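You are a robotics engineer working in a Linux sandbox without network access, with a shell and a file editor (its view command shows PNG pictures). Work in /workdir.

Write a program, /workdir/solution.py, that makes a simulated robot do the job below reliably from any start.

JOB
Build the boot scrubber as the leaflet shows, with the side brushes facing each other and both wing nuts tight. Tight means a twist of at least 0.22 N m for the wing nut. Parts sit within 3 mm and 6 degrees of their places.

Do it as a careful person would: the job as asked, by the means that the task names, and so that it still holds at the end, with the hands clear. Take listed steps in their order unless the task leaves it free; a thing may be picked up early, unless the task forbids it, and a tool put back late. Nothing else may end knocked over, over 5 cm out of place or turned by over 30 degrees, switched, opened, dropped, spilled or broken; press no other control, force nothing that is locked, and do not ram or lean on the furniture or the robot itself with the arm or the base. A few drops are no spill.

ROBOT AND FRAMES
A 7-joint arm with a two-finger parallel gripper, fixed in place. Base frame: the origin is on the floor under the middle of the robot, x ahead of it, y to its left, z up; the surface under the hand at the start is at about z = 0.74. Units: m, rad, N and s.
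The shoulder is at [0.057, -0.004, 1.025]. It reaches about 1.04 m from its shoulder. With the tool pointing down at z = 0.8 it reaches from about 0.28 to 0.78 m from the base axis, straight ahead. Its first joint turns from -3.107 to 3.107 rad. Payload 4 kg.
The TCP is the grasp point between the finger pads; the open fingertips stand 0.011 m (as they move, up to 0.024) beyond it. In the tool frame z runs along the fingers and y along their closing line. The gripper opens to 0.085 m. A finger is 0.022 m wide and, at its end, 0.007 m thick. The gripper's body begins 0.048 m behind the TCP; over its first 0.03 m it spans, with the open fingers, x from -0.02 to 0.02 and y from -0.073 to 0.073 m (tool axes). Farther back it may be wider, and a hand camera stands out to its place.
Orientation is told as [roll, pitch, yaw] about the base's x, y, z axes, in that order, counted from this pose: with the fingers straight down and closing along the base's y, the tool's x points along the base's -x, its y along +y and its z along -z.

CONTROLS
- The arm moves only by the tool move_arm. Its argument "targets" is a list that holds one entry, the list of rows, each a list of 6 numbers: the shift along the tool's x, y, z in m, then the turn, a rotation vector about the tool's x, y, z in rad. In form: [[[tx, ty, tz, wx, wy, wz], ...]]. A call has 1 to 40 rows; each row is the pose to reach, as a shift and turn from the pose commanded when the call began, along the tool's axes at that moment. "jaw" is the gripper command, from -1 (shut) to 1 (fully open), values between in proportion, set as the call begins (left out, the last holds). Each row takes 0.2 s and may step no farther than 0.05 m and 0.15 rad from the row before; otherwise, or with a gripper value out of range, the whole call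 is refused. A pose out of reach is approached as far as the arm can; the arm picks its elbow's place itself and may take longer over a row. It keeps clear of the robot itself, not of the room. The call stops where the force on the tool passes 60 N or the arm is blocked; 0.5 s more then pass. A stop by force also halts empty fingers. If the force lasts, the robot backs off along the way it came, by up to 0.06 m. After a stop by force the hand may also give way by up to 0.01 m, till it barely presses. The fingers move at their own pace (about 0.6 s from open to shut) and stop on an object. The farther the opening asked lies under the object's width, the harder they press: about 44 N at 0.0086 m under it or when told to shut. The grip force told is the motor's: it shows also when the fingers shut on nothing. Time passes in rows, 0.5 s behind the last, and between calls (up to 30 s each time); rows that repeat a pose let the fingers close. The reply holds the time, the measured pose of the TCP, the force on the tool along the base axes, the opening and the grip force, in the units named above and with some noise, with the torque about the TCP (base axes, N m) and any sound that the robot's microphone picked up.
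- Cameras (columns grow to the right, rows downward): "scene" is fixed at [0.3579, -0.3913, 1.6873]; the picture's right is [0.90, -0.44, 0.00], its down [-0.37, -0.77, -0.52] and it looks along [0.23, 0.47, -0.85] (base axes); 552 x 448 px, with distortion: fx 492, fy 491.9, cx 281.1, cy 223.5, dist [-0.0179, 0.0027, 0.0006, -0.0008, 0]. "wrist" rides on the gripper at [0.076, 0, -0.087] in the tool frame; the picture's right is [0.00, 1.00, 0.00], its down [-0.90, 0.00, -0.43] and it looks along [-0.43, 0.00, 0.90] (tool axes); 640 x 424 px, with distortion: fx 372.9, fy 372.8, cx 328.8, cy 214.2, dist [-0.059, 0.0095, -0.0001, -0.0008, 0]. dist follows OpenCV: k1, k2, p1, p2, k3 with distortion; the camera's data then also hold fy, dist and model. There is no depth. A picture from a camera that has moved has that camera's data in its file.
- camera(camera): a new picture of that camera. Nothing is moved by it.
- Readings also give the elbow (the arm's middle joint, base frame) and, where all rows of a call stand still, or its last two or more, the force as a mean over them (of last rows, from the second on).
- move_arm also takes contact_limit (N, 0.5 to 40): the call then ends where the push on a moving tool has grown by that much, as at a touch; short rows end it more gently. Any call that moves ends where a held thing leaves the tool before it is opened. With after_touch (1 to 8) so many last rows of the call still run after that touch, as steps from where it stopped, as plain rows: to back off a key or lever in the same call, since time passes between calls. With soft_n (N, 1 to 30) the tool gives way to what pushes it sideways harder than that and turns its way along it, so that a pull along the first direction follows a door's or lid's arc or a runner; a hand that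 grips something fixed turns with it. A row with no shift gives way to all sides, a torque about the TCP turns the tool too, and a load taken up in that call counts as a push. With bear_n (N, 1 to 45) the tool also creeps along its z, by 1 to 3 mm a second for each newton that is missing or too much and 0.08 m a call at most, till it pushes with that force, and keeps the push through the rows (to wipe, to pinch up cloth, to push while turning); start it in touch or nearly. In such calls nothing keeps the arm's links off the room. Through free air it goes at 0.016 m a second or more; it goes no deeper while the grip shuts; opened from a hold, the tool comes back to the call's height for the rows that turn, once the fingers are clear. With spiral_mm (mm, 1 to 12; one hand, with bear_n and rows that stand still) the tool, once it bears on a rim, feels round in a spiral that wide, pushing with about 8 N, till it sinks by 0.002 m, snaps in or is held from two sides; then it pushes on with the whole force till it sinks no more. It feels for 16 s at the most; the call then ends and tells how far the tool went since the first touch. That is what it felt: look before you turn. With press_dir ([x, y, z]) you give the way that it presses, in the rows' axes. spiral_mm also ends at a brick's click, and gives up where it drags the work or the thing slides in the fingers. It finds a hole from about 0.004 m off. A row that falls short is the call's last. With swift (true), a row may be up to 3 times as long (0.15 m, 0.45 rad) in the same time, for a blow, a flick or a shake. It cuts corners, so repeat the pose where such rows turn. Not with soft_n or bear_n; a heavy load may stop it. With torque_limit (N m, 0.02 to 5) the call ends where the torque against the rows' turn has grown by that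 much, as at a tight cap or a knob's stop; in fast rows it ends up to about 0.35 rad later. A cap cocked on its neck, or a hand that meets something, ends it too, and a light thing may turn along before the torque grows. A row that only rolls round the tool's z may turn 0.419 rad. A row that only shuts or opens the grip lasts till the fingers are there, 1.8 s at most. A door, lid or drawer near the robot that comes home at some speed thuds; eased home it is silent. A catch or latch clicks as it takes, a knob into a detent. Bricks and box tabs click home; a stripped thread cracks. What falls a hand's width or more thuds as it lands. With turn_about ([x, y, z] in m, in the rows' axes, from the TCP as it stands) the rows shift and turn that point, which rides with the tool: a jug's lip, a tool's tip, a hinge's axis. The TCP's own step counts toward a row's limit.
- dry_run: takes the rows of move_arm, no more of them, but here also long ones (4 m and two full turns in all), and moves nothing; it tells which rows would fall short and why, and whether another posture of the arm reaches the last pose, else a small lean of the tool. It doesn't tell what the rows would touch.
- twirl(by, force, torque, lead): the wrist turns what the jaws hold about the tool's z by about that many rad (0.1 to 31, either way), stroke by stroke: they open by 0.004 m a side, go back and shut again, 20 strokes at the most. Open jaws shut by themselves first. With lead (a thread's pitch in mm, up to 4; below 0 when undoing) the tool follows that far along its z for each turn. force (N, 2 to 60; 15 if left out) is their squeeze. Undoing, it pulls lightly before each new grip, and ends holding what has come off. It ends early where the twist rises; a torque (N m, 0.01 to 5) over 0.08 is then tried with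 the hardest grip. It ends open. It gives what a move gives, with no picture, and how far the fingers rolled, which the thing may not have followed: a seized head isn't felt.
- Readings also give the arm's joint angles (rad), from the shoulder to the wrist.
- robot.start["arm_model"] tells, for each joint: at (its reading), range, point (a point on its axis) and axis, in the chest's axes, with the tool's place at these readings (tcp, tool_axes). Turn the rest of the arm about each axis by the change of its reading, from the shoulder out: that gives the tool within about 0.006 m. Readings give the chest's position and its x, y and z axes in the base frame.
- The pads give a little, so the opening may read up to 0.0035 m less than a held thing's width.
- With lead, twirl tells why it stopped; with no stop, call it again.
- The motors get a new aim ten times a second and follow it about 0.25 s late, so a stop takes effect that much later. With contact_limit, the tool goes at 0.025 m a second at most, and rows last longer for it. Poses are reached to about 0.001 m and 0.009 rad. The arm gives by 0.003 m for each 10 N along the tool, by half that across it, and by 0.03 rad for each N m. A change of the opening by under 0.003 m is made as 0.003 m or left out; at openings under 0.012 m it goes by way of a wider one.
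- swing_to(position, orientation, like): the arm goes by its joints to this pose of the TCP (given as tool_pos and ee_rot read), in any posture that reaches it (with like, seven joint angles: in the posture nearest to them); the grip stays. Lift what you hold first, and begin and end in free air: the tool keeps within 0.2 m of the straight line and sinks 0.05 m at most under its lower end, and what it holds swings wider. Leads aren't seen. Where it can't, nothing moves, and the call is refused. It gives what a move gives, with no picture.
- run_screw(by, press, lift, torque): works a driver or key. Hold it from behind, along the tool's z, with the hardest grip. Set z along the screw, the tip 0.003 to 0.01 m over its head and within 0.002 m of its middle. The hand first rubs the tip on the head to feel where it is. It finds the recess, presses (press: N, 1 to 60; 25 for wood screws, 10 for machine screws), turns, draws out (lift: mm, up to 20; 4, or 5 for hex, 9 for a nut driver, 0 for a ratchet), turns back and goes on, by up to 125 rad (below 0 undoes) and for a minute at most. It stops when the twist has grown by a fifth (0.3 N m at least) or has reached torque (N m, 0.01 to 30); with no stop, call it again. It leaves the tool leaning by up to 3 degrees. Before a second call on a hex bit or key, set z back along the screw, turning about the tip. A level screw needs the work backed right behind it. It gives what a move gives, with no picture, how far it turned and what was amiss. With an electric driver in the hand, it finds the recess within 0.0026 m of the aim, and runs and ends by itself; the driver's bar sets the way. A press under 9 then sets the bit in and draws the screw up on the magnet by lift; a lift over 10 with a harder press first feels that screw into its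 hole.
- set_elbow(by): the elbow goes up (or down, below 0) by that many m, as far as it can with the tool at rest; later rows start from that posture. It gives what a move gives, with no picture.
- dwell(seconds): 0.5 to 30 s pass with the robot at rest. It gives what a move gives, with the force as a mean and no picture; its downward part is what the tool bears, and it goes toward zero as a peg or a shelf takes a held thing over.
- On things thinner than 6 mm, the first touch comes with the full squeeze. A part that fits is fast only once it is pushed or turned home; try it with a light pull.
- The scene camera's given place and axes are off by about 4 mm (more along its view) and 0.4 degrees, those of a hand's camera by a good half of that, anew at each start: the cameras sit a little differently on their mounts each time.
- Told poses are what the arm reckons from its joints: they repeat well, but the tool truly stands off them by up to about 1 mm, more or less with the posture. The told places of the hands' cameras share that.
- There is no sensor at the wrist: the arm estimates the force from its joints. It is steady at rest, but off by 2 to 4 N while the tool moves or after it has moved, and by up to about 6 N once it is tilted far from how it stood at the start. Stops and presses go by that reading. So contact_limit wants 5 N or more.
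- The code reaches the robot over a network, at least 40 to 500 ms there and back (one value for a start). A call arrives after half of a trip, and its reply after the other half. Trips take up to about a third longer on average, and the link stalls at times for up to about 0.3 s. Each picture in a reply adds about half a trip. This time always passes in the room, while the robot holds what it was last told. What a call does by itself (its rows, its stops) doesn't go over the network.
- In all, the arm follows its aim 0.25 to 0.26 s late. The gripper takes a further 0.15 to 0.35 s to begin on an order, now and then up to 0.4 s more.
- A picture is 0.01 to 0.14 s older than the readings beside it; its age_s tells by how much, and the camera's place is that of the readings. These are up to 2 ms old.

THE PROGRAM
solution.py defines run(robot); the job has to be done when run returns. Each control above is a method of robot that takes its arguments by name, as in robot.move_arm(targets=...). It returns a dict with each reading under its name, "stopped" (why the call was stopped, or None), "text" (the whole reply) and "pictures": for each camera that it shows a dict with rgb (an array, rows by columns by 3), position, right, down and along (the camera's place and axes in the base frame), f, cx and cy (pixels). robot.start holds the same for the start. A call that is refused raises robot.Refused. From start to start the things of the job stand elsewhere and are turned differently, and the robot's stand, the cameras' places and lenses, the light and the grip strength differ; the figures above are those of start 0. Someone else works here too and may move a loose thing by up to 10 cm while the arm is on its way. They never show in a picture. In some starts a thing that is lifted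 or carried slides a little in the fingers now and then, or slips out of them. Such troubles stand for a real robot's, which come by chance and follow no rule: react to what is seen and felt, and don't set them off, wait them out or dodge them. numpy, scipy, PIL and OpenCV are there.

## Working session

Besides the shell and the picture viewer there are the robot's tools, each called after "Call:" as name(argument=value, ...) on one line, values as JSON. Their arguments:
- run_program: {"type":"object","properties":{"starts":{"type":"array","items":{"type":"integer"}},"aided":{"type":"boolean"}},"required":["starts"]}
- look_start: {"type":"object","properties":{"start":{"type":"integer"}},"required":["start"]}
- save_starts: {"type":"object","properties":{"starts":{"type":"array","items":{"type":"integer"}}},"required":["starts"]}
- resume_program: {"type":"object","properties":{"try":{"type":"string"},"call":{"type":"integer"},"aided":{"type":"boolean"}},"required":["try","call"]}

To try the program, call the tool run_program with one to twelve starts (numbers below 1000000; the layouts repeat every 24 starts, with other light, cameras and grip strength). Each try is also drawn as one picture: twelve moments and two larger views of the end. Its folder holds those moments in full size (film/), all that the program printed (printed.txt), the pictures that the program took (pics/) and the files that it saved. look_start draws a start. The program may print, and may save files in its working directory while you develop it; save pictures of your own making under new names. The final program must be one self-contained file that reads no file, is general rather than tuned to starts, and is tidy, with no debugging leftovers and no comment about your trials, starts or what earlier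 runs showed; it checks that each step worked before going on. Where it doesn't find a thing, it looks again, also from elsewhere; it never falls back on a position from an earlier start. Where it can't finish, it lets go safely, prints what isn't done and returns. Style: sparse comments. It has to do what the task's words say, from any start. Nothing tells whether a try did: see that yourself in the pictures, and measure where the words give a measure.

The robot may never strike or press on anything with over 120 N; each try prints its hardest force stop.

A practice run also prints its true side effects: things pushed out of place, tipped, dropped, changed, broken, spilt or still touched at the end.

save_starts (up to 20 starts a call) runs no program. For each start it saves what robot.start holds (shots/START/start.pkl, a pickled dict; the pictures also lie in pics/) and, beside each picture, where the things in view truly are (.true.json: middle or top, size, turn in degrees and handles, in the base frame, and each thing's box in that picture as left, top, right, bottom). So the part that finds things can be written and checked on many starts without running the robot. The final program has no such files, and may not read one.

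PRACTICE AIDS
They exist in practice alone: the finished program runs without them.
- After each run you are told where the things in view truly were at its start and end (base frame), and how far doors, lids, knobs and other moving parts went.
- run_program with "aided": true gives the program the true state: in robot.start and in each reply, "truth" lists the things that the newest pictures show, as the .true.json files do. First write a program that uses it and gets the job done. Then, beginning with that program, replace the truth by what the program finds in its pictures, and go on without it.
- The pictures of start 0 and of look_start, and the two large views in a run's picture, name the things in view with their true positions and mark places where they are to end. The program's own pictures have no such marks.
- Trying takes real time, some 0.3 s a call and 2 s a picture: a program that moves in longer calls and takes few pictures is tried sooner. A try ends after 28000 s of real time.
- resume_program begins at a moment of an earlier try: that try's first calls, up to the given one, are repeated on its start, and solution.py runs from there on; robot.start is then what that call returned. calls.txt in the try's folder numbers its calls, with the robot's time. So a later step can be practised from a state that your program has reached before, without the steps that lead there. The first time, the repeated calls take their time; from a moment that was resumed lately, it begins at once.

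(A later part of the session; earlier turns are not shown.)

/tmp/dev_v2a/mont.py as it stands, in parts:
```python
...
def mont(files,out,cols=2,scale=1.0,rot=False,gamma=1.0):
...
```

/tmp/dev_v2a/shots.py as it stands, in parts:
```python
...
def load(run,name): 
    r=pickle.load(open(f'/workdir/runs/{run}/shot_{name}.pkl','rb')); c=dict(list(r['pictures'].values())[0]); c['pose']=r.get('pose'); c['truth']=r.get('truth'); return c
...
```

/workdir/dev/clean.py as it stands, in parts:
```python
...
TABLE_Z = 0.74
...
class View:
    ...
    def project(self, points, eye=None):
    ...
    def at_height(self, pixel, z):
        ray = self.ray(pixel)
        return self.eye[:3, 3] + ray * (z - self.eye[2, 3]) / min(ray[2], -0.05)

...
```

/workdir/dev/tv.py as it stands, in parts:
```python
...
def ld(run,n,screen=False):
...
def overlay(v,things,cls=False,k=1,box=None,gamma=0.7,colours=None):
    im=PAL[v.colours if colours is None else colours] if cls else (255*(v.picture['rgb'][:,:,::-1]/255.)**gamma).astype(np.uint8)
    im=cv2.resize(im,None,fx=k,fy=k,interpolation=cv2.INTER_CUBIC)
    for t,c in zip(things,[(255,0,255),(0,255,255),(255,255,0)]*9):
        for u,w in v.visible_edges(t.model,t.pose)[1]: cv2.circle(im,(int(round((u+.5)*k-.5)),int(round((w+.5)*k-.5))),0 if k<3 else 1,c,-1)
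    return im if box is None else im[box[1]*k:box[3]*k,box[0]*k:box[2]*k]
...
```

```bash
cd /workdir; cat dev/c_arm.py; cat dev/z_debug.py | head -80
```

```text
# ---------------------------------------------------------------- the arm

SHOULDER = np.array([0.06, 0.0, 1.025])
UPPER_ARM, FOREARM, HAND = 0.421, 0.314, 0.309
REACH = 0.722
ROLL_RANGE = 2.8
CAMERA = np.array([0.076, 0.0, -0.087])
OPEN = 0.085
TRAVEL_Z, TRAVEL_RADIUS = 0.95, 0.66
DOWN = np.diag([1.0, -1.0, -1.0, 1.0])


def from_polar(radius, bearing, height, lean_x=0.0, lean_y=0.0, roll=0.0):
    """A tool pose told about the shoulder. Without lean and roll it points down, the camera outermost."""
    leaning = frame((radius, 0, height), (lean_x, lean_y, 0))
    return frame((*SHOULDER[:2], 0), (0, 0, bearing)) @ leaning @ spun(roll) @ DOWN


def to_polar(tool):
    out = tool[:3, 3] - SHOULDER
    axes = (spun(-heading(out)) @ tool)[:3, :3]
    lean = between(-UP, axes[:, 2])
    roll = heading(frame(turn=-lean)[:3, :3] @ axes[:, 0])
    return np.array([norm(out[:2]), heading(out), tool[2, 3], *lean[:2], roll])


def radius_of(pose):
    return norm(pose[:2, 3] - SHOULDER[:2])


def wrist_of(tool):
    return tool[:3, 3] - HAND * tool[:3, 2] - SHOULDER


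def within_reach(tool):
    """The pose, drawn toward the shoulder as far as need be."""
    wrist = wrist_of(tool)
    excess = max(norm(wrist[:2]) - np.sqrt(REACH ** 2 - wrist[2] ** 2), 0)
    return frame((*(-excess * unit(wrist[:2])), 0)) @ tool


def bend_of(tool):
    """The tool's axes in those of the forearm with the elbow up: z along it, x the way that the wrist bends."""
    wrist = wrist_of(tool)
    span = norm(wrist)
    droop = np.arccos(min((span ** 2 + FOREARM ** 2 - UPPER_ARM ** 2) / (2 * span * FOREARM), 1)) if span > 0.2 else PI
    forearm = spun(heading(wrist)) @ frame(turn=(0, np.arccos(wrist[2] / span) + droop, 0))
    return forearm[:3, :3].T @ tool[:3, :3]


def reachable(tool):
    """Whether the arm gets there with its wrist neither straight nor near a stop."""
    if not 0.255 < norm(wrist_of(tool)) < REACH + 1e-6:
        return False
    bend = bend_of(tool)
    last_joint = heading(bend[2])
    roll = last_joint + wrap(to_polar(tool)[5] - last_joint)
    return bend[0, 2] > 0.12 and bend[2, 2] > np.cos(1.95) and max(abs(last_joint), abs(roll)) < ROLL_RANGE


class Arm:
    """Moves the tool and keeps track of the aim: the pose last commanded, from which the rows are counted."""

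    def __init__(self, robot):
        self.robot = robot
        self.held, self.width, self.trust = None, OPEN, 1
        self.read(robot.start)

    def call(self, control, **arguments):
        try:
            return getattr(self.robot, control)(**arguments)
        except self.robot.Refused as why:
            raise Setback(f"{control} was refused: {why}") from None

    def read(self, reply, aim=None):
        self.tool = frame(reply["tool_pos"])
        self.tool[:3, :3] = Rotation.from_euler("xyz", reply["ee_rot"]).as_matrix() @ np.diag([-1, 1, -1])
        self.aim, self.trust = (self.tool, 1) if aim is None else (aim, self.trust)
        before, self.width = self.width, reply["grip_width"]
        self.moment, self.joints, self.stopped = reply["moment"], reply["joint angles"], reply["stopped"]
        if self.held:
            name = self.held.model.name
            if self.width < 0.002 or reply["grip_force"] < 5:
                self.held = None
                raise Setback(f"the {name} slipped out of the fingers")
            if abs(self.width - before) > 0.004:
                raise Setback(f"the {name} is coming loose")

    def settle(self):
        """In free air, draws the aim toward the measured pose; the less, the longer it has held good."""
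        self.trust = min(self.trust + 1, 4)
        miss = offset(self.aim, self.tool)
        gains = np.where(np.abs(miss) > np.repeat([0.0018, 0.015], 3), 1, 1 / self.trust)
        self.aim = stepped(self.aim, gains * miss)

    @property
    def roll(self):
        return self.joints[6] + wrap(to_polar(self.tool)[5] - self.joints[6])

    def send(self, rows, opening=None, **options):
        """Makes one call and tells whether it got to its last row."""
        if opening is not None:
            options["jaw"] = float(np.clip(2 * opening / OPEN - 1, -1, 1))
        reply = self.call("move_arm", targets=[np.asarray(rows).tolist()], **options)
        arrived = not reply["stopped"] and "out of reach" not in reply["text"]
        way, aim = rows[-1], None
        if "on the row's line" in reply["text"]:
            aim = stepped(self.aim, way * (placed(inv(self.aim), reply["tool_pos"]) @ way[:3]) / (way[:3] @ way[:3]))
        elif arrived and "bear_n" not in options:
            aim = stepped(self.aim, way)
        self.read(reply, aim)
        return arrived

    def line(self, goal, **options):
        way = offset(self.aim, goal)
        return self.send(np.linspace(0, way, 2 + int(max(norm(way[:3]) / 0.02, norm(way[3:]) / 0.12)))[1:], **options)

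    def reach(self, goal, **options):
        if not self.line(goal, **options):
            raise Setback("the arm was stopped on its way")
        self.settle()

    def rise(self, height):
        self.line(within_reach(raised(self.aim, max(height - self.aim[2, 3], 0))))

    def grip(self, opening):
        self.send(np.zeros((1, 6)), opening)

    def spin(self, angle, sink=0.0, **options):
        """Rolls the tool about its own axis, clockwise as seen from behind."""
        return self.send(np.linspace(0, [0, 0, sink, 0, 0, angle], 2 + int(abs(angle) / 0.21))[1:], **options)

    def route(self, goal, floor):
        """Corners of a way up, in, round the shoulder, out and down that never rolls through the last joint's stop."""
        start, end = np.r_[to_polar(self.aim)[:5], self.roll], to_polar(goal)
        if alike(self.aim, goal, 0.02, 0.3) and abs(start[5] - end[5]) < 1:
            return [np.linspace(start, end, 10)]
        corners = [start, *(np.r_[min(ends[0], TRAVEL_RADIUS), ends[1:]] for ends in (start, end)), end]
        way = np.vstack([np.linspace(*leg, count) for *leg, count in zip(corners, corners[1:], (30, 90, 30))])
        for polar in way:
            while polar[4] < 0 and bend_of(from_polar(*polar))[0, 2] < 0.1:
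                polar[4] += 0.02
            polar[2] = max(polar[2], floor(from_polar(*polar)))
        gone = np.r_[0, np.cumsum(norm(np.diff(way, axis=0) * [1, 0.55, 0, 0.1, 0.1, 0.06], axis=1))]
        way[:, 2] = (way[:, 2] - 1.5 * np.abs(gone - gone[:, None])).max(1)
        return [np.linspace(start, way[0], 40), way, np.linspace(way[-1], end, 40)]

    def drive(self, legs, opening):
        poses = []
        for leg in legs:
            fine = [within_reach(from_polar(*polar)) for polar in leg]
            for pose, after in zip(fine, fine[1:]):
                pace = 0.025 if self.held or pose[2, 3] < TRAVEL_Z - MM else 0.04
                if not alike(poses[-1] if poses else self.aim, after, pace, 0.14):
                    poses.append(pose)
            poses.append(fine[-1])
        while poses:
            count = next((i for i, pose in enumerate(poses[:40]) if apart(self.aim, pose)[1] > 2.6), 40)
            if not self.send([offset(self.aim, pose) for pose in poses[:count]], opening):
                return False
            poses = poses[count:]
        return True

    def regroup(self):
        """High over the table, swings the arm back into its plainest posture."""
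        self.rise(1.05)
        bearing = to_polar(self.tool)[1]
        x, y, z = from_polar(0.5, bearing, 1.1)[:3, 3]
        self.read(self.call("swing_to", position=[x, y, z], orientation=[0, 0, wrap(bearing + PI)],
                            like=[bearing, 0.3, 0, 1.3, 0, 1.5, 0]))

    def travel(self, goal, opening=None, floor=lambda tool: TRAVEL_Z):
        """Goes to the goal; on the way the TCP keeps above what `floor` gives for each pose."""
        goal = within_reach(goal)
        for afresh in (False, True):
            if afresh:
                self.regroup()
            arrived = self.drive(self.route(goal, floor), opening)
            if self.stopped:
                raise Setback("the arm was stopped on its way")
            if arrived and abs(self.joints[2]) > 0.9:
                self.read(self.call("set_elbow", by=0.2), self.aim)
            if arrived and (afresh or abs(self.joints[2]) < 1.7 and abs(self.joints[4]) < 2.3):
                self.settle()
                if apart(self.tool, goal)[0] > 0.004:
                    self.reach(goal)
                return
        raise Setback("the arm cannot get there")

    def twist(self):
        """The steady torque about the vertical."""
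        self.read(self.call("dwell", seconds=0.5), self.aim)
        return self.moment[2]

    def picture(self):
        return self.call("camera", camera="wrist")["pictures"]["wrist"]




# ==== development logging
import pickle as _pk, time as _time, traceback as _tb
DEBUG = []
_LOG = open('log.txt', 'w', buffering=1)
_S = {'n': 0, 'truth': None, 'calls': 0, 'clock': 0}
def _log(*a):
    print(f"[{_S['calls']}]", *a, file=_LOG)
def _f(v, k=1000, d=1):
    return (np.round(np.asarray(v, float) * k, d) + 0.0).tolist()
def _pose(p):
    return f"{_f(p[:3,3])} yaw {np.degrees(heading(p[:3,0])):.1f} tilt {np.degrees(np.arccos(np.clip(p[2,2],-1,1))):.1f}"
def _near(name, p):
    c = [t for t in (_S['truth'] or []) if name in t['name']]
    if not c: return ''
    t = min(c, key=lambda t: norm(np.array(t['centre']) - p))
    return f"err {_f(p - t['centre'])} tyaw {t['yaw']} ttilt {t['tilt']}"
def _thing(x):
    return f"{x.model.name} {_pose(x.pose)} m{round(x.merit)}{'x' if x.examined else ''} {_near(x.model.name, x.middle)}"
class _Robot:
    def __init__(s, r): s._r = r; s.start = r.start; s.Refused = r.Refused
    def __getattr__(s, name):
        def call(**kw):
            rep = getattr(s._r, name)(**kw); _S['calls'] += 1; _S['clock'] = rep.get('clock', _S['clock'])
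            if name == 'camera':
                _S['truth'] = rep.get('truth'); return rep
            known = ('clock','tool_pos','ee_rot','wrist_force','moment','grip_','joint','elbow','chest','mean force')
            extra = [t[:110] for t in rep['text'].split('\n') if not t.startswith(known)]
            o = {k: (round(v, 2) if k == 'jaw' else v) for k, v in kw.items() if k != 'targets'}
            _log('   .', name[:4], len(kw['targets'][0]) if 'targets' in kw else '', o or '', 'p', _f(rep['tool_pos']), 'r', rep['ee_rot'], 'F', rep['wrist_force'], 'Mz', rep['moment'][2], 'w', rep['grip_width'], rep['grip_force'], 'q', [rep['joint angles'][i] for i in (2, 4, 5, 6)], *extra)
            if extra: _log('EXTRA', *extra)
            return rep
        return call
def _wrap(cls, name, after):
    inner = getattr(cls, name)
    def outer(self, *a, **k):
        t = _time.process_time(); r = inner(self, *a, **k)
        after(self, r, _time.process_time() - t, *a); return r
    setattr(cls, name, outer)
def _looked(b, v, t):
    _S['n'] += 1; h = b.arm.held
    _pk.dump(dict(picture=v.picture, tool=v.tool, width=b.arm.width, tint=b.tint, mount=b.mount, base=b.base, truth=_S['truth'], held=h and (h.model.name, h.pose.copy()), fitted=[(x.model.name, x.pose) for x in b.fitted], loose=[(x.model.name, x.pose, -1 if x.examined else x.merit) for x in b.loose], bare=b.bare, skyline=b.skyline.astype(np.float16)), open(f"v{_S['n']}.pkl", 'wb'))
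    _log('  look', _S['n'], 't', round(_S['clock']))
def _dbg():
    out = [_f(x, 1, 2) for x in DEBUG]; DEBUG.clear(); return out
def _planned(p, r, t, *a):
    if r is None: return _log('PLAN none %.1fs' % t)
    _log('PLAN', 'seat' if r.seat is not None else ('spot ' if r.width else 'spot DRAG ') + str(_f(to_polar(r.spot), 1, 2)), _thing(r.thing), 'polar', _f(to_polar(r.tool), 1, 2), 'w', _f(r.width), 'open', r.opening, '%.1fs' % t)
_wrap(Bench, 'look', _looked)
_wrap(Bench, 'first_survey', lambda b, r, t: [_log('  loose', _thing(x)) for x in b.loose])
_wrap(Bench, 'measure_base', lambda b, r, t, *a: _log('CAL', _f(b.mount[:3, 3] - CAMERA), _pose(b.base), 'share %.2f' % fit_edges(r, b.assembly, b.base, ON_TABLE / 1000, reaches=(2,))[1], _near('base', b.base[:3, 3] + [0, 0, .0555])))
_wrap(Bench, 'locate_base', lambda b, r, t, *a: _log('LOCATE', _pose(b.base)))
_wrap(Bench, 'examine', lambda b, r, t, p, m: _log('EXAMINE', _f(p), _dbg(), [_thing(x) for x in b.loose if x.examined], '%.0fs' % t))
_wrap(Bench, 'search', lambda b, r, t, m: _log('SEARCHED', m.name, [_thing(x) for x in b.loose if x.model is m]))
_wrap(Bench, 'shows_seated', lambda b, r, t, v, x: _log('SEATED', x.model.name, len(v), r, _dbg(), _near(x.model.name, placed(b.base, x.middle))))
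_wrap(Planner, 'next_move', _planned)
_wrap(Planner, 'clear_away', lambda p, r, t, *a: r and _log('CLEAR', _thing(r.thing)))
_wrap(Arm, 'regroup', lambda a, r, t: _log('REGROUP', a.joints))
_wrap(Job, 'draw_base', lambda j, r, t, s, p: _log('DRAWN', _f(p), _pose(j.bench.base)))
_wrap(Job, 'tighten', lambda j, r, t: _log('TWIST', r))
_wrap(Job, 'adopt', lambda j, r, t, m: r and _log('ADOPTED', m.name))
_ch = Job.check_hold
def _check(j, v):
    b = j.arm.held.pose.copy(); r = _ch(j, v); h = j.arm.held
    _log('HOLD', h.model.name, _f(DEBUG.pop(), 1, 2), 'mid', _f(placed(h.pose, h.model.middle) - placed(b, h.model.middle)), 'turn', _f(Rotation.from_matrix(h.pose[:3, :3] @ b[:3, :3].T).as_rotvec(), 57.3), _near(h.model.name, placed(v.tool @ h.pose, h.model.middle)))
    return r
Job.check_hold = _check
_si = Setback.__init__
def _sinit(s, *a):
    _si(s, *a); _log('SETBACK', *a); print('setback:', *a)
Setback.__init__ = _sinit
_run = run
def run(robot):
    t = _time.time()
    try: _run(_Robot(robot))
    except Exception: _log(_tb.format_exc()); print(_tb.format_exc()[-500:])
    _log('END', round(_time.time() - t), 's real', round(_S['clock']), 's sim')
```

```bash
cd /workdir; grep -n "PLAN spot.*wing nut \[79" runs/024_start65/log.txt | head; L=$(grep -n "PLAN spot.*wing nut \[79" runs/024_start65/log.txt | head -1 | cut -d: -f1); sed -n "$L,+28p" runs/024_start65/log.txt | cut -c1-230; for r in 48 56; do echo == $r; grep -B7 -A1 "met something" runs/024_start$r/log.txt | cut -c1-260; done
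```

```text
257:[197] PLAN spot [0.54, -0.35, 0.78, 0.44, -0.25, 1.06] wing nut [799.5, -236.7, 740.0] yaw 90.2 tilt 0.0 m25  polar [0.77, -0.3, 0.78, -0.35, -0.36, -0.76] w 3.8 open 0.03 0.2s
258:[197] PLAN spot [0.54, -0.35, 0.78, 0.44, -0.25, 1.06] wing nut [799.5, -236.7, 740.0] yaw 90.2 tilt 0.0 m25  polar [0.77, -0.3, 0.78, -0.35, -0.36, -0.76] w 3.8 open 0.03 0.1s
261:[199] PLAN spot [0.54, -0.34, 0.77, 0.0, -0.25, 0.0] wing nut [799.3, -235.8, 740.0] yaw 90.1 tilt 0.0 m24  polar [0.77, -0.31, 0.77, -0.17, -0.18, -0.76] w 19.0 open 0.059 0.1s
264:[201] PLAN spot [0.54, -0.35, 0.77, 0.44, -0.25, 1.06] wing nut [799.1, -236.0, 740.0] yaw -91.5 tilt 0.0 m33  polar [0.77, -0.3, 0.77, -0.44, -0.23, -1.09] w 19.0 open 0.045 0.1s
267:[203] PLAN spot [0.54, -0.35, 0.77, 0.44, -0.25, 1.06] wing nut [799.2, -236.2, 740.0] yaw -90.9 tilt 0.0 m29  polar [0.77, -0.3, 0.77, -0.44, -0.23, -1.08] w 19.0 open 0.045 0.1s
[197] PLAN spot [0.54, -0.35, 0.78, 0.44, -0.25, 1.06] wing nut [799.5, -236.7, 740.0] yaw 90.2 tilt 0.0 m25  polar [0.77, -0.3, 0.78, -0.35, -0.36, -0.76] w 3.8 open 0.03 0.2s
[197] PLAN spot [0.54, -0.35, 0.78, 0.44, -0.25, 1.06] wing nut [799.5, -236.7, 740.0] yaw 90.2 tilt 0.0 m25  polar [0.77, -0.3, 0.78, -0.35, -0.36, -0.76] w 3.8 open 0.03 0.1s
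[198]    . move 15 {'jaw': 1.0} p [770.4, -185.0, 872.1] r [-0.002, 0.501, 2.073] F [0.9, 1.4, 0.4] Mz -0.01 w 0.0851 0.0 q [0.195, 0.311, 0.922, -1.127]
[199]   look 76 t 496
[199] PLAN spot [0.54, -0.34, 0.77, 0.0, -0.25, 0.0] wing nut [799.3, -235.8, 740.0] yaw 90.1 tilt 0.0 m24  polar [0.77, -0.31, 0.77, -0.17, -0.18, -0.76] w 19.0 open 0.059 0.1s
[200]    . move 12 {'jaw': 1.0} p [785.1, -209.7, 875.3] r [0.0, 0.25, 2.075] F [0.9, -0.7, -0.9] Mz 0.06 w 0.0851 0.1 q [0.084, 0.112, 1.372, -0.864]
[201]   look 77 t 501
[201] PLAN spot [0.54, -0.35, 0.77, 0.44, -0.25, 1.06] wing nut [799.1, -236.0, 740.0] yaw -91.5 tilt 0.0 m33  polar [0.77, -0.3, 0.77, -0.44, -0.23, -1.09] w 19.0 open 0.045 0.1s
[202]    . move 15 {'jaw': 1.0} p [788.7, -178.4, 864.8] r [0.0, 0.496, 1.745] F [1.2, -0.7, -1.0] Mz 0.0 w 0.0851 0.0 q [0.272, 0.234, 1.325, -1.365]
[203]   look 78 t 506
[203] PLAN spot [0.54, -0.35, 0.77, 0.44, -0.25, 1.06] wing nut [799.2, -236.2, 740.0] yaw -90.9 tilt 0.0 m29  polar [0.77, -0.3, 0.77, -0.44, -0.23, -1.08] w 19.0 open 0.045 0.1s
[204]    . move 1 {'jaw': 0.06} p [790.2, -187.4, 848.6] r [-0.002, 0.497, 1.754] F [-0.5, 2.8, 0.6] Mz 0.07 w 0.0451 0.1 q [0.271, 0.234, 1.279, -1.36]
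[205]    . move 5 {'contact_limit': 12} p [798.1, -230.0, 769.2] r [-0.002, 0.497, 1.754] F [0.6, 3.0, 0.9] Mz 0.05 w 0.0451 0.0 q [0.274, 0.223, 1.185, -1.349]
[206]    . move 1 {'jaw': -1.0} p [798.2, -229.9, 769.4] r [-0.002, 0.497, 1.754] F [0.4, 3.0, 1.1] Mz 0.06 w 0.0185 25.4 q [0.274, 0.223, 1.185, -1.349]
[207]    . move 27  p [564.9, -184.2, 826.0] r [-0.002, 0.499, -2.436] F [1.6, 0.2, 1.5] Mz 0.18 w 0.0185 25.3 q [-0.96, 0.483, 0.618, 0.89]
[208]    . set_  {'by': 0.2} p [564.9, -183.9, 825.3] r [-0.002, 0.499, -2.438] F [-1.3, -0.2, -1.6] Mz 0.04 w 0.0185 25.5 q [-0.035, -0.749, 0.712, 1.908] out of reach, approached as far as the arm can: row 1
[208] EXTRA out of reach, approached as far as the arm can: row 1
[209]    . move 3 {'contact_limit': 7} p [564.1, -183.9, 770.3] r [-0.002, 0.499, -2.438] F [-0.7, -0.9, -1.0] Mz 0.15 w 0.0185 25.8 q [-0.096, -0.798, 0.595, 2.007]
[210]    . move 1 {'jaw': -0.24} p [564.4, -183.7, 770.3] r [-0.002, 0.499, -2.436] F [-0.6, -0.9, -0.8] Mz 0.18 w 0.0325 0.1 q [-0.096, -0.798, 0.595, 2.007]
[211]    . move 3  p [542.2, -202.9, 823.1] r [0.0, 0.499, -2.438] F [-0.2, -0.5, -1.2] Mz 0.1 w 0.0325 0.2 q [-0.035, -0.747, 0.724, 1.967]
[211] PLAN seat wing nut [569.1, -180.1, 740.0] yaw 40.5 tilt 0.0 m0  polar [0.54, -0.34, 0.77, 0.0, 0.0, 1.05] w 19.0 open 0.045 0.0s
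[211] PLAN seat wing nut [569.1, -180.1, 740.0] yaw 40.5 tilt 0.0 m0  polar [0.54, -0.34, 0.77, 0.0, 0.0, 1.05] w 19.0 open 0.045 0.0s
[212]    . move 13 {'jaw': 1.0} p [569.6, -180.0, 876.8] r [0.002, 0.0, -2.436] F [0.8, -1.1, -0.4] Mz -0.02 w 0.0851 0.1 q [0.239, -0.175, 1.042, 1.183]
[213]   look 79 t 533
[213] PLAN seat wing nut [569.9, -179.6, 740.0] yaw -151.0 tilt 0.0 m27  polar [0.54, -0.34, 0.77, 0.0, 0.0, 0.84] w 19.0 open 0.045 0.0s
[214]    . move 2 {'jaw': 0.06} p [569.5, -179.0, 857.2] r [0.0, 0.0, -2.634] F [0.8, 0.4, 0.9] Mz 0.01 w 0.0451 0.0 q [0.281, -0.22, 1.002, 1.018]
[215]    . move 5 {'contact_limit': 12} p [570.5, -179.2, 766.5] r [0.0, -0.002, -2.632] F [-0.4, 0.0, 0.7] Mz 0.02 w 0.0451 0.0 q [0.236, -0.25, 0.801, 1.042]
[216]    . move 1 {'jaw': -1.0} p [570.4, -179.2, 766.5] r [0.0, -0.002, -2.632] F [-0.3, 0.0, 0.8] Mz 0.03 w 0.0188 25.5 q [0.236, -0.25, 0.801, 1.042]
[217]    . move 11  p [464.6, -97.5, 821.4] r [-0.004, 0.004, -1.775] F [-0.4, 0.7, 0.9] Mz -0.03 w 0.0188 25.7 q [0.019, -0.023, 0.66, 1.63]
== 48
[23] PLAN seat sole brush [655.0, -26.8, 740.0] yaw 1.5 tilt 0.0 m20  polar [0.6, -0.05, 0.77, 0.0, 0.0, 0.07] w 39.6 open 0.066 0.0s
[24]    . move 17 {'jaw': 1.0} p [655.4, -27.5, 881.4] r [0.002, -0.002, -3.117] F [-1.9, 0.0, 0.7] Mz 0.0 w 0.0851 0.0 q [0.339, -0.264, 1.196, 0.243]
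[25]   look 10 t 62
[25] PLAN seat sole brush [654.7, -26.6, 740.0] yaw -178.4 tilt 0.0 m29  polar [0.6, -0.04, 0.77, 0.0, 0.0, 0.07] w 39.6 open 0.066 0.0s
[26]    . move 2 {'jaw': 0.55} p [654.9, -26.6, 861.1] r [0.002, -0.002, -3.117] F [0.0, 0.0, 0.5] Mz 0.06 w 0.066 0.2 q [0.33, -0.269, 1.147, 0.246]
[27]    . move 5 {'contact_limit': 12} p [655.3, -26.1, 794.3] r [-0.001, 0.007, -3.11] F [-1.2, 0.2, 1.5] Mz -0.13 w 0.0667 0.0 q [0.297, -0.288, 0.99, 0.271] stopped in row 5: the force on the tool changed by as much as was asked; the commanded pose now lies
[27] EXTRA stopped in row 5: the force on the tool changed by as much as was asked; the commanded pose now lies on the ro
[27] SETBACK the hand met something on its way in
[28]    . move 1 {'jaw': 0.9} p [654.8, -26.9, 793.1] r [0.003, 0.0, -3.11] F [-2.3, 0.2, 0.6] Mz -0.15 w 0.0809 0.0 q [0.3, -0.283, 0.997, 0.267]
== 56
[40] PLAN seat sole brush [517.5, 286.8, 740.0] yaw 32.1 tilt 0.0 m0  polar [0.54, 0.56, 0.77, 0.0, 0.0, 0.0] w 39.6 open 0.066 0.0s
[41]    . move 11 {'jaw': 1.0} p [517.2, 286.6, 881.6] r [0.004, 0.0, -2.583] F [-1.1, -0.5, 0.8] Mz -0.08 w 0.0853 0.1 q [0.18, -0.129, 1.049, 0.099]
[42]   look 14 t 97
[42] PLAN seat sole brush [517.7, 286.3, 740.0] yaw 31.6 tilt 0.0 m33  polar [0.54, 0.56, 0.77, 0.0, 0.0, -0.01] w 39.6 open 0.066 0.0s
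[43]    . move 2 {'jaw': 0.55} p [518.1, 286.8, 860.9] r [0.004, 0.0, -2.585] F [0.2, -0.7, 1.3] Mz 0.09 w 0.0661 0.1 q [0.175, -0.133, 1.0, 0.103]
[44]    . move 5 {'contact_limit': 12} p [517.6, 286.7, 794.4] r [-0.005, 0.003, -2.592] F [0.8, -0.9, 2.8] Mz -0.06 w 0.0664 0.5 q [0.148, -0.152, 0.843, 0.113] stopped in row 5: the force on the tool changed by as much as was asked; the commanded pose now li
[44] EXTRA stopped in row 5: the force on the tool changed by as much as was asked; the commanded pose now lies on the ro
[44] SETBACK the hand met something on its way in
[45]    . move 1 {'jaw': 0.89} p [517.6, 286.1, 793.7] r [-0.004, 0.002, -2.592] F [-0.3, -0.5, 1.7] Mz 0.01 w 0.0803 0.1 q [0.15, -0.152, 0.841, 0.113]
```

```bash
cd /workdir; cat dev/a_geom.py; cat dev/tv.py; cat dev/t26.py
```

```text
"""Builds the boot scrubber: sole brushes, riser sleeves, side brushes, wing nuts.

Parts are found in the hand camera's pictures by fitting solid models to colours and edges.
Poses are 4 x 4 matrices in the base frame; units are m, rad and N.
"""
from collections import namedtuple
from contextlib import suppress
from functools import cached_property, lru_cache, partial
from itertools import product

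import cv2
import numpy as np
from numpy.linalg import inv, norm
from scipy.ndimage import distance_transform_edt, gaussian_filter
from scipy.spatial.transform import Rotation

PI = np.pi
TABLE_Z = 0.74
MM = 0.001
UP = np.array([0.0, 0.0, 1.0])


class Setback(Exception):
    """A step did not work out and has to be tried afresh."""


def frame(shift=(0, 0, 0), turn=(0, 0, 0)):
    pose = np.eye(4)
    pose[:3, :3] = cv2.Rodrigues(np.array(turn, float))[0]
    pose[:3, 3] = shift
    return pose


def spun(angle):
    return frame(turn=(0, 0, angle))


def raised(pose, height):
    return frame((0, 0, height)) @ pose


def backed(tool, distance):
    return tool @ frame((0, 0, -distance))


def placed(pose, points):
    return np.asarray(points) @ pose[:3, :3].T + pose[:3, 3]


def stepped(pose, step):
    return pose @ frame(step[:3], step[3:])


def nudged(pose, about, step):
    """The pose after a shift and turn told in the frame `about`."""
    return stepped(about, step) @ inv(about) @ pose


def offset(start, end):
    """Shift and rotation vector from one pose to another, in the axes of the first."""
    change = inv(start) @ end
    return np.r_[change[:3, 3], Rotation.from_matrix(change[:3, :3]).as_rotvec()]


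def apart(one, other):
    step = offset(one, other)
    return norm(step[:3]), norm(step[3:])


def alike(one, other, shift, turn):
    return all(np.less(apart(one, other), (shift, turn)))


def wrap(angle):
    return (angle + PI) % (2 * PI) - PI


def heading(vector):
    return np.arctan2(vector[1], vector[0])


def unit(vector):
    return vector / np.maximum(norm(vector, axis=-1, keepdims=True), 1e-12)


def between(one, other):
    """Rotation vector of the least turn that takes one direction to another."""
    return unit(np.cross(one, other) + [1e-9, 0, 0]) * np.arccos(np.clip(np.dot(one, other), -1, 1))


# ---------------------------------------------------------------- shapes

TABLE, GREEN, WOOD, BROWN, BLACK, STEEL, HIDDEN = range(7)

# How well a pixel of each colour (columns) agrees with a material (rows).
AGREEMENT = np.array([
    [1.0, -1.0, -1.0, -1.0, -1.0, -1.0, 0],
    [-1.0, 1.0, -0.5, -0.5, 0.0, 0.0, 0],
    [-1.0, -1.0, 1.0, 0.3, -0.7, -0.7, 0],
    [-1.0, -1.0, 0.0, 1.0, 0.0, -0.7, 0],
    [-1.0, -0.7, -1.0, -0.3, 1.0, 0.3, 0],
    [-0.2, -0.3, -0.3, -0.3, 0.2, 1.0, 0],
], np.float32)


class Solid:
    """A convex outline (in mm, counter-clockwise) drawn out along one axis.

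    With a pitch, its edges are sampled that finely for fitting. A bore only marks its mouths.
    """

    def __init__(self, stuff, outline, low, high, axis=2, pitch=None, bore=False):
        self.stuff, self.bore = stuff, bore
        outline = np.array(outline, float) * MM
        sides = np.roll(outline, -1, 0) - outline
        normals = np.insert(unit(sides[:, ::-1] * [1, -1]), axis, 0, 1)
        bottom, top = (np.insert(outline, axis, level * MM, 1) for level in (low, high))
        up = np.eye(3)[axis]
        self.corners = np.vstack([bottom, top])
        self.planes = np.vstack([np.c_[normals, -(normals * bottom).sum(1)], [*up, -high * MM], [*-up, low * MM]])
        lines = []
        for i in range(len(outline) if pitch else 0):
            for ring, cap in ((bottom, -up), (top, up)):
                lines.append((ring[i], ring[(i + 1) % len(ring)], cap if bore else normals[i], cap))
            if not bore:
                lines.append((bottom[i], top[i], normals[i - 1], normals[i]))
        samples = []
        for start, end, left, right in lines:
            count = int(np.ceil(norm(end - start) / (pitch * MM)))
            samples += [[start + (end - start) * (k + 0.5) / count, unit(end - start), left, right]
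                        for k in range(count)]
        self.edges = np.array(samples).reshape(-1, 4, 3)

    def at(self, pose):
        """A copy that stands elsewhere and only hides or hinders."""
        copy = object.__new__(Solid)
        copy.stuff, copy.bore, copy.edges = self.stuff, self.bore, self.edges[:0]
        copy.corners, copy.planes = placed(pose, self.corners), self.planes @ inv(pose)
        return copy

    def distance(self, points):
        return (points @ self.planes[:, :3].T + self.planes[:, 3]).max(-1)

    def hides(self, eye, points):
        gap = self.planes[:, :3] @ eye + self.planes[:, 3] + 0.2 * MM
        rate = (points - eye) @ self.planes[:, :3].T
        cross = -gap / np.where(np.abs(rate) < 1e-9, 1e-9, rate)
        enter = np.where(rate < 0, cross, 0).max(1)
        return enter < np.minimum(np.where(rate >= 0, cross, 1).min(1), 1)


def box(stuff, xs, ys, zs, pitch=None):
    (x0, x1), (y0, y1) = sorted(xs), sorted(ys)
    return Solid(stuff, [(x0, y0), (x1, y0), (x1, y1), (x0, y1)], *zs, pitch=pitch)


def rod(stuff, radius, zs, x=0, **more):
    angles = np.arange(24) * PI / 12
    return Solid(stuff, np.c_[x + radius * np.cos(angles), radius * np.sin(angles)], *zs, **more)


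class Model:
    """A rigid thing. Its origin lies in its underside, z points up when it stands as it should."""

    def __init__(self, name, solids):
        self.name, self.parts = name, solids
        self.solids = [solid for solid in solids if not solid.bore]
        self.stuffs = [solid.stuff for solid in self.solids]
        self.edges = np.concatenate([solid.edges for solid in solids])
        self.corners = np.vstack([solid.corners for solid in self.solids])
        self.middles = np.array([solid.corners.mean(0) for solid in self.solids])
        self.splits = np.cumsum([len(solid.corners) for solid in self.solids])[:-1]
        self.cloud = np.vstack([self.corners, self.edges[::2, 0]])
        self.size = np.ptp(self.corners, axis=0)
        self.middle = self.corners.min(0) + self.size / 2

    def among(self, things, pose):
        """The model at this pose together with things that hide parts of it."""
        others = [solid.at(inv(pose) @ thing.pose) for thing in things for solid in thing.model.solids]
        return Model(self.name, self.parts + others)

    def resting(self, turn, x=0.0, y=0.0):
        """The pose on the table in which the middle is over x, y."""
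        pose = frame() @ turn
        pose[:3, 3] = 0
        middle = placed(pose, self.middle)
        pose[:3, 3] = x - middle[0], y - middle[1], TABLE_Z - placed(pose, self.corners)[:, 2].min()
        return pose


PLATE_TOP, STUD_TOP, STUD_X, POCKET_Y = 12 * MM, 111 * MM, 92 * MM, 40 * MM
WING = np.array([(8, 3), (15, 3), (21.5, 15), (19.5, 20.5), (15.5, 22), (11, 20), (7.3, 12)])


def base_solids():
    solids = [box(GREEN, (-120, 120), (-72, 72), (0, 11.7), 5)]
    for s in (1, -1):
        solids += [box(GREEN, (107 * s, 113 * s), (-45, 45), (11.7, 66), 5),
                   box(GREEN, (-59.4, 59.4), (15.5 * s, 64.7 * s), (11.7, 16.7), 6),
                   rod(GREEN, 4, (11.7, 97), 92 * s),
                   rod(STEEL, 4, (97.3, 110.2), 92 * s, pitch=1.2),
                   rod(STEEL, 3, (110.2, 111.2), 92 * s, pitch=1.2)]
    return solids


BASE = Model("base", base_solids())
SOLE = Model("sole brush", [box(WOOD, (-55, 55), (-19.8, 19.8), (0, 16), 2),
                            box(BROWN, (-50, 50), (-18, 18), (16, 38), 8)])
SIDE = Model("side brush", [box(WOOD, (-59.9, 59.9), (-14, 14), (0, 45), 3),
                            box(BLACK, (-53, 53), (-38, -14), (2.5, 42.5), 12),
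                            rod(BLACK, 4.75, (0, 45), pitch=0.7, bore=True)])
SLEEVE = Model("riser sleeve", [rod(BLACK, 11, (0, 40), pitch=2),
                                rod(BLACK, 4.9, (0, 40), pitch=2, bore=True)])
NUT = Model("wing nut", [rod(STEEL, 9.5, (0, 11.8), pitch=1.3),
                         Solid(STEEL, WING, -1.9, 1.9, axis=1, pitch=1.5),
                         Solid(STEEL, WING[::-1] * [-1, 1], -1.9, 1.9, axis=1, pitch=1.5),
                         rod(STEEL, 4.3, (0.4, 11.4), pitch=1.2, bore=True)])
PARTS = (SOLE, SLEEVE, SIDE, NUT)  # in the order of the leaflet, two of each
REVERSIBLE = (SIDE, SLEEVE)
RESTS = np.vstack([np.eye(3), -np.eye(3)])  # which of a part's directions points up


def finger_reach(width):
    """How far the fingertips stand beyond the TCP at this opening."""
    return 0.024 - 0.057 + np.sqrt(0.057 ** 2 - (width / 2 - 0.006) ** 2)


def finger_solids(width):
    half, tip = width / 2 / MM, finger_reach(width) / MM
    solids = []
    for s in (1, -1):
        pad = [(half, tip), (half, tip - 40), (half + 9, tip - 40), (half + 8, tip)]
        back = [(half + 7, tip - 8), (half + 7, tip - 50), (half + 30, tip - 60), (half + 15, tip - 12)]
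        link = [(half + 1, tip - 40), (6, -78), (half + 38, tip - 72), (half + 22, tip - 38)]
        for outline, span in ((pad, 11.5), (back, 12), (link, 20)):
            solids.append(Solid(HIDDEN, (np.array(outline) * [s, 1])[::s], -span, span, axis=0))
    return solids


@lru_cache(maxsize=None)
def hand_cloud(width):
    """Points on the skin of fingers, gripper, camera and wrist, in the tool frame."""
    solids = finger_solids(width) + [rod(HIDDEN, 55, (-150, -78)),
                                     box(HIDDEN, (-20, 20), (-25, 25), (-78, -48)),
                                     box(HIDDEN, (38, 100), (-30, 30), (-125, -76)),
                                     rod(HIDDEN, 48, (-260, -150)), rod(HIDDEN, 75, (-380, -260))]
    points = []
    for solid in solids:
        ends = solid.corners.reshape(2, -1, 3)
        pitch = 0.005 if solid.corners[:, 2].max() > -0.02 else 0.012
        for i in range(ends.shape[1]):
            across = np.linspace(ends[:, i - 1], ends[:, i], int(norm(ends[0, i] - ends[0, i - 1]) / pitch) + 2)
            points.append(np.linspace(across[:, 0], across[:, 1], int(norm(ends[1, i] - ends[0, i]) / pitch) + 2))
    return np.vstack([sheet.reshape(-1, 3) for sheet in points])


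import sys,pickle,os,time
exec(''.join(open('/workdir/dev/'+f).read() for f in ('a_geom.py','b_see.py','c_arm.py','d_bench.py','e_plan.py')))
from mont import mont; DEBUG=[]
MODELS={m.name:m for m in (BASE,SOLE,SIDE,SLEEVE,NUT)}
PAL=np.array([[200,220,220],[0,160,0],[0,170,255],[20,40,140],[0,0,0],[255,160,120],[128,128,128]],np.uint8)
def ld(run,n,screen=False):
    d=pickle.load(open(f'/workdir/runs/{run}/v{n}.pkl','rb'))
    held=d['held'] and Thing(MODELS[d['held'][0]],d['held'][1])
    d['heldthing']=held; d['fittedthings']=[Thing(MODELS[a],b) for a,b in d['fitted']]
    d['loosethings']=[Thing(MODELS[a],b,m,m<0) for a,b,m in d['loose']]
    m=d['mount']
    if norm(m[:3,3])<0.02: m=inv(d['tool'])@told_eye(d['picture'])@m
    v=View(d['picture'],d['tool'],finger_solids(d['width'])+(held.solids if held and screen else []),d['tint'],m)
    return v,d
def overlay(v,things,cls=False,k=1,box=None,gamma=0.7,colours=None):
    im=PAL[v.colours if colours is None else colours] if cls else (255*(v.picture['rgb'][:,:,::-1]/255.)**gamma).astype(np.uint8)
    im=cv2.resize(im,None,fx=k,fy=k,interpolation=cv2.INTER_CUBIC)
    for t,c in zip(things,[(255,0,255),(0,255,255),(255,255,0)]*9):
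        for u,w in v.visible_edges(t.model,t.pose)[1]: cv2.circle(im,(int(round((u+.5)*k-.5)),int(round((w+.5)*k-.5))),0 if k<3 else 1,c,-1)
    return im if box is None else im[box[1]*k:box[3]*k,box[0]*k:box[2]*k]
def around(v,p,r):
    u,w=v.project(np.array([p]))[0].astype(int); u=np.clip(u,r,640-r); w=np.clip(w,r,424-r); return (u-r,w-r,u+r,w+r)
def cases(pat='015_*'):
    import glob,re
    out=[]
    for f in sorted(glob.glob(f'/workdir/runs/{pat}/log.txt')):
        for l in open(f):
            m=re.search(r'CASE (\d+) (\d+) (\S+) (\[.*?\]) (\[.*?\]) (\S+) (\S+)',l)
            if m: out.append(dict(run=f.split('/')[-2],first=int(m[1]),last=int(m[2]),model=MODELS[m[3].replace('_',' ')],at=np.array(eval(m[4])),centre=np.array(eval(m[5])),yaw=float(m[6]),tilt=float(m[7])))
    return out
class FakeArm: pass
def mkbench(d):
    b=object.__new__(Bench); b.arm=FakeArm(); b.arm.tool=d['tool']; b.arm.width=d['width']; b.arm.held=d['heldthing']
    b.tint,b.mount,b.base,b.fitted,b.loose=d['tint'],d['mount'],d['base'],list(d['fittedthings']),list(d['loosethings'])
    b.mirages=[]; b.bare=d.get('bare',np.ones(MAP_SHAPE,bool)); b.skyline=d.get('skyline',np.zeros(MAP_SHAPE)); return b
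from tv import *
import re,collections
n=[int(m) for m in re.findall(r'look (\d+)',open('/workdir/runs/023_start17/log.txt').read().split('DRAG')[0])][-1]
v,d=ld('023_start17',n); b=mkbench(d); b.skyline=b.skyline.astype(float); p=Planner(b)
thing=b.loose[0]; print(thing.middle,heading(thing.pose[:3,0]))
pl=p.fetch(thing); print(pl and (to_polar(pl.tool),pl.opening)); sys.exit()
for r in range(i-10,i+15,2): print(round(r*CELL+MAP_CORNER[0],3),''.join('#' if x else '.' for x in b.skyline[r,j-14:j+15]>0))
print((j-14)*CELL+MAP_CORNER[1])
for awkward,tools,width in grasps(thing):
    held=inv(tools[0])@thing.pose; bother,release=landing(NUT,held,width,UP)
    for skew,tool in tools.items():
        if approachable(tool): print(skew,np.round(to_polar(tool)[3:],2),release is not None,[round(min(b.clearance(placed(backed(tool,k),hand_cloud(o)),[]) for k in (0,.02,.045,.075,.11)),3) for o in (.085,.06,.045)], p.opening_for(tool,width,thing,b.things,.06))
```

```bash
cd /workdir; ls runs/024_start65 | head -20; ls runs/024_start65/film; cat dev/mont.py; cd dev; python3 - <<'E'
from tv import *
ims=[]
for n in (75,76,77,78):
    v,d=ld('024_start65',n); ims.append(overlay(v,[]))
mont(ims,2)
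E
```

```text
calls.txt
film
film.png
log.txt
pics
printed.txt
solution.py
v1.pkl
v10.pkl
v11.pkl
v12.pkl
v13.pkl
v14.pkl
v15.pkl
v16.pkl
v17.pkl
v18.pkl
v19.pkl
v2.pkl
v20.pkl
00_0s.png
01_30s.png
02_67s.png
03_94s.png
04_145s.png
05_198s.png
06_291s.png
07_375s.png
08_524s.png
09_651s.png
10_850s.png
11_930s.png
import sys,cv2,numpy as np
def mont(files,out,cols=2,scale=1.0,rot=False,gamma=1.0):
    ims=[]
    for f in files:
        im=cv2.imread(f) if isinstance(f,str) else f
        if rot: im=im[::-1,::-1].copy()
        if gamma!=1: im=(255*(im/255.)**gamma).astype(np.uint8)
        im=cv2.resize(im,None,fx=scale,fy=scale,interpolation=cv2.INTER_CUBIC if scale>1 else cv2.INTER_AREA)
        if isinstance(f,str): cv2.putText(im,f.split('/')[-1][:-4],(4,16),0,0.5,(0,255,255),1)
        ims.append(im)
    h=max(i.shape[0] for i in ims); w=max(i.shape[1] for i in ims)
    ims=[cv2.copyMakeBorder(i,0,h-i.shape[0],0,w-i.shape[1],0) for i in ims]
    while len(ims)%cols: ims.append(np.zeros_like(ims[0]))
    cv2.imwrite(out,np.vstack([np.hstack(ims[i:i+cols]) for i in range(0,len(ims),cols)]))
if __name__=='__main__':
    mont(sys.argv[6:],sys.argv[1],int(sys.argv[2]),float(sys.argv[3]),int(sys.argv[4]),float(sys.argv[5]))Traceback (most recent call last):
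  File "<stdin>", line 5, in <module>
  File "/workdir/dev/mont.py", line 14, in mont
    cv2.imwrite(out,np.vstack([np.hstack(ims[i:i+cols]) for i in range(0,len(ims),cols)]))
    ~~~~~~~~~~~^^^^^^^^^^^^^^^^^^^^^^^^^^^^^^^^^^^^^^^^^^^^^^^^^^^^^^^^^^^^^^^^^^^^^^^^^^^
cv2.error: OpenCV(4.12.0) :-1: error: (-5:Bad argument) in function 'imwrite'
> Overload resolution failed:
>  - Expected 'filename' to be a str or path-like object
>  - Expected 'filename' to be a str or path-like object
```

```bash
cd /workdir/dev; python3 - <<'E'
from tv import *
ims=[]
for n in (76,78):
    v,d=ld('024_start65',n); ims.append(overlay(v,[]))
f='/workdir/runs/024_start65/film/'
mont(ims+[f+'00_0s.png',f+'07_375s.png',f+'08_524s.png',f+'11_930s.png'],'/workdir/v/a.png',2)
E
```

```text
(no output)
```

View /workdir/v/a.png

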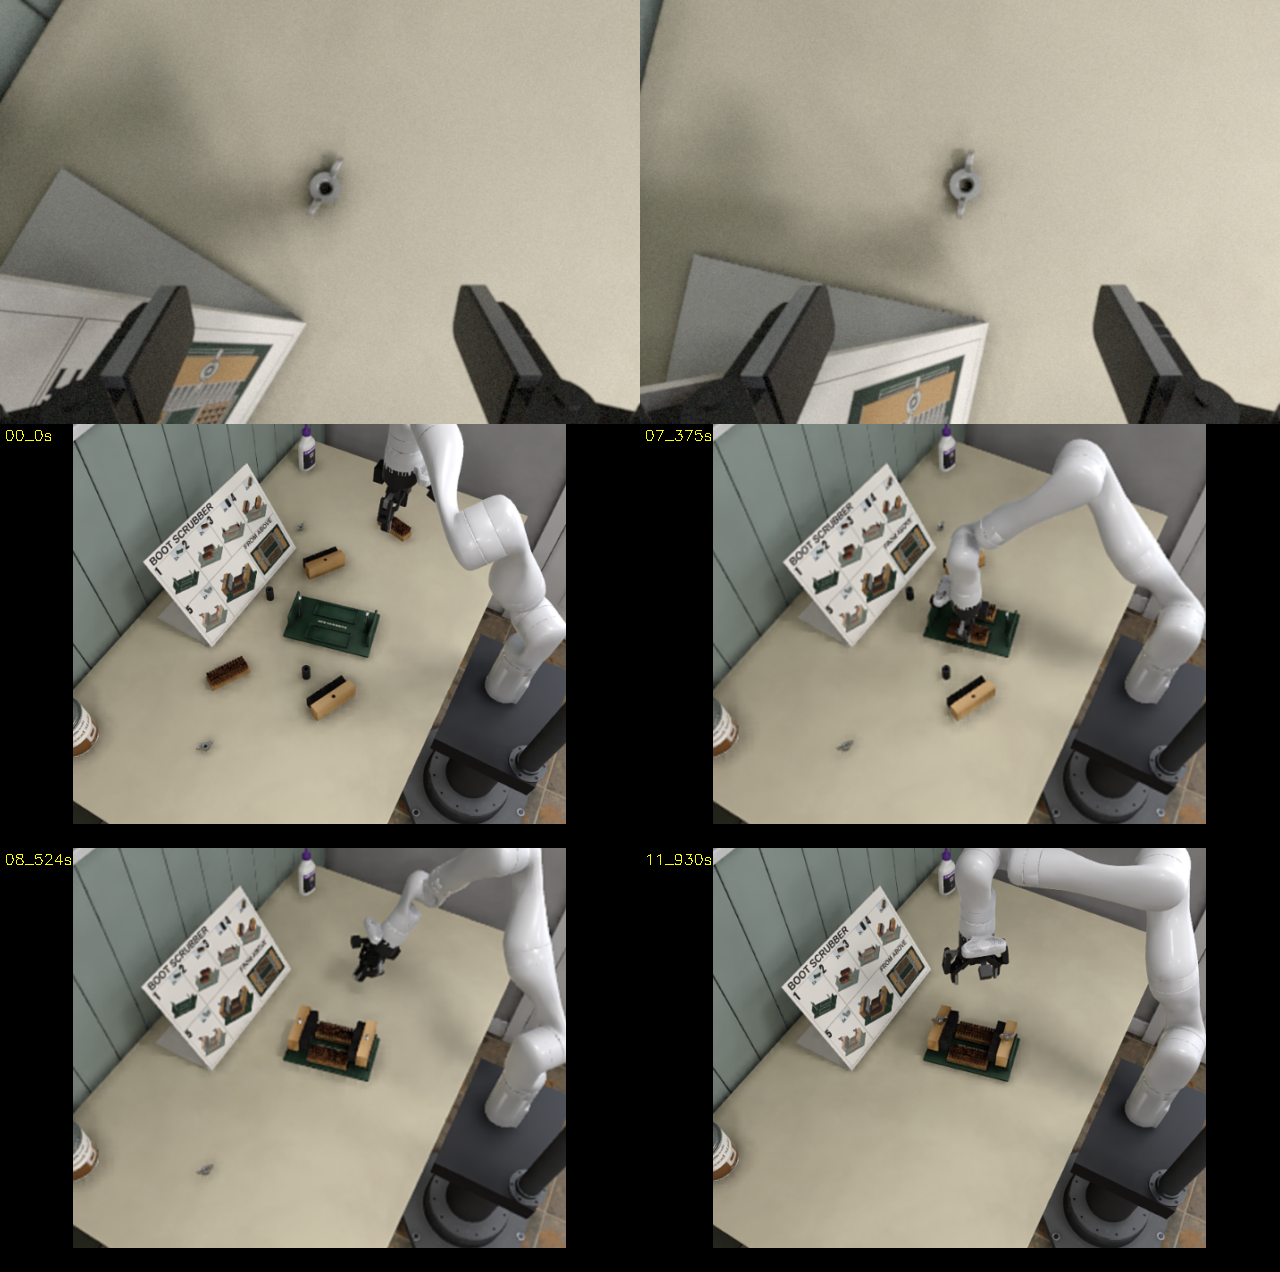

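```bash
cd /workdir/dev; python3 - <<'E'
from tv import *
for n,pix in ((76,[(306,322),(63,168)]),(78,[(989-640,322),(693-640,254)])):
    v,d=ld('024_start65',n)
    print(n,[np.round(v.at_height(p,TABLE_Z),4) for p in pix])
c=np.array([[0.771,-0.18,0.74]])
ims=[];names=[]
for n in range(1,90):
    try: v,d=ld('024_start65',n)
    except Exception as e: break
    u,w=v.project(c)[0]
    if 30<u<610 and 30<w<394 and (inv(v.tool@d['mount'])@np.r_[c[0],1])[2]>0:
        names.append(n)
print(names)
E
cat /workdir/shots/17/pics/*scene.true.json 2>/dev/null | python3 -c "
import json,sys
for t in json.load(sys.stdin):
    if 'leaf' in str(t): print(t)"; sed -n 235,257p /workdir/runs/024_start65/log.txt | cut -c1-200
```

```text
76 [array([ 0.7683, -0.1544,  0.74  ]), array([ 0.9626, -0.1633,  0.74  ])]
78 [array([ 0.7695, -0.1546,  0.74  ]), array([ 0.9661, -0.1626,  0.74  ])]
[2, 3, 10, 24, 25, 26, 27, 28, 29, 30, 33, 54, 73, 76, 77, 78, 88]
[183] SEATED side brush 1 True [[0.88, 0.92, -0.12, -0.01, 0.85, 0.37]] 
[183] PLAN seat side brush [651.0, -126.8, 740.0] yaw 56.4 tilt 0.0 m5  polar [0.62, -0.22, 0.78, 0.0, 0.0, 1.2] w 52.0 open 0.078 0.0s
[183] PLAN seat side brush [651.0, -126.8, 740.0] yaw 56.4 tilt 0.0 m5  polar [0.62, -0.22, 0.78, 0.0, 0.0, 1.2] w 52.0 open 0.078 0.0s
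[184]    . move 12 {'jaw': 1.0} p [661.0, -133.4, 890.4] r [0.0, -0.002, -2.159] F [2.3, -0.1, 1.4] Mz 0.12 w 0.0851 0.1 q [-0.531, 0.433, 1.295, 0.956]
[185]   look 73 t 464
[185] PLAN seat side brush [651.9, -127.4, 740.0] yaw 56.1 tilt 0.0 m35  polar [0.62, -0.22, 0.78, 0.0, 0.0, 1.2] w 52.0 open 0.078 0.0s
[186]    . move 2 {'jaw': 0.84} p [661.8, -133.3, 870.9] r [0.001, 0.0, -2.157] F [-0.8, -0.2, 1.3] Mz 0.15 w 0.0784 0.1 q [-0.524, 0.44, 1.251, 0.949]
[187]    . move 5 {'contact_limit': 12} p [662.1, -134.1, 780.0] r [0.001, 0.0, -2.157] F [1.5, -1.4, 0.2] Mz 0.07 w 0.0784 0.0 q [-0.478, 0.475, 1.065, 0.918]
[188]    . move 1 {'jaw': -1.0} p [661.9, -134.0, 780.2] r [0.001, 0.0, -2.157] F [1.6, -1.4, 0.2] Mz 0.05 w 0.0521 25.6 q [-0.48, 0.473, 1.066, 0.918]
[189]    . move 22  p [614.5, 62.9, 911.3] r [-0.002, 0.0, 1.79] F [-0.2, 0.3, -1.3] Mz -0.05 w 0.0521 25.2 q [0.024, -0.017, 1.154, -1.449]
[190]   look 74 t 477
[190] HOLD side brush 0.94 mid [0.9, 0.6, -0.7] turn [-0.1, 0.0, 0.2] 
[191]    . move 1  p [614.1, 64.2, 898.4] r [-0.002, 0.0, 1.784] F [-0.8, 0.6, -1.0] Mz 0.06 w 0.0521 25.6 q [0.028, -0.021, 1.122, -1.456]
[192]    . move 4 {'contact_limit': 7} p [614.2, 64.1, 877.2] r [-0.002, 0.0, 1.782] F [1.1, 1.9, 2.2] Mz 0.05 w 0.0521 25.9 q [0.03, -0.024, 1.07, -1.454] stopped in row 2: the force on the tool chan
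[192] EXTRA stopped in row 2: the force on the tool changed by as much as was asked; the commanded pose now lies on the ro
[193]    . move 2 {'bear_n': 8, 'spiral_mm': 3} p [613.5, 63.5, 832.4] r [-0.014, 0.0, 1.789] F [0.3, -0.3, 0.3] Mz 0.11 w 0.0521 25.4 q [0.033, -0.031, 0.939, -1.442] the tool went since the first to
[193] EXTRA the tool went since the first touch: [-0.0008, -0.0005, -0.045] stopped in row 2: it sank and bears again, or is held from two sides; the commanded pose is now the measured o
[194]    . move 1 {'contact_limit': 7} p [613.7, 63.6, 832.3] r [-0.015, 0.0, 1.789] F [-1.2, -0.5, 4.9] Mz 0.11 w 0.0521 26.3 q [0.033, -0.031, 0.939, -1.442]
[195]    . move 1 {'jaw': 0.65} p [613.6, 63.6, 832.3] r [-0.014, 0.0, 1.789] F [0.5, -0.3, -0.1] Mz 0.1 w 0.0703 0.0 q [0.033, -0.031, 0.941, -1.44]
[196]    . move 5  p [613.5, 63.6, 920.2] r [-0.015, 0.0, 1.789] F [-0.1, 0.3, -1.0] Mz -0.01 w 0.0703 0.1 q [0.045, -0.033, 1.152, -1.44]
[197]   look 75 t 492
[197] SEATED side brush 1 True [[0.9, 0.91, 0.13, 0.11, 1.5, 0.59]] 
[197] PLAN spot [0.54, -0.35, 0.78, 0.44, -0.25, 1.06] wing nut [799.5, -236.7, 740.0] yaw 90.2 tilt 0.0 m25  polar [0.77, -0.3, 0.78, -0.35, -0.36, -0.76] w 3.8 open 0.03 0.2s
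```

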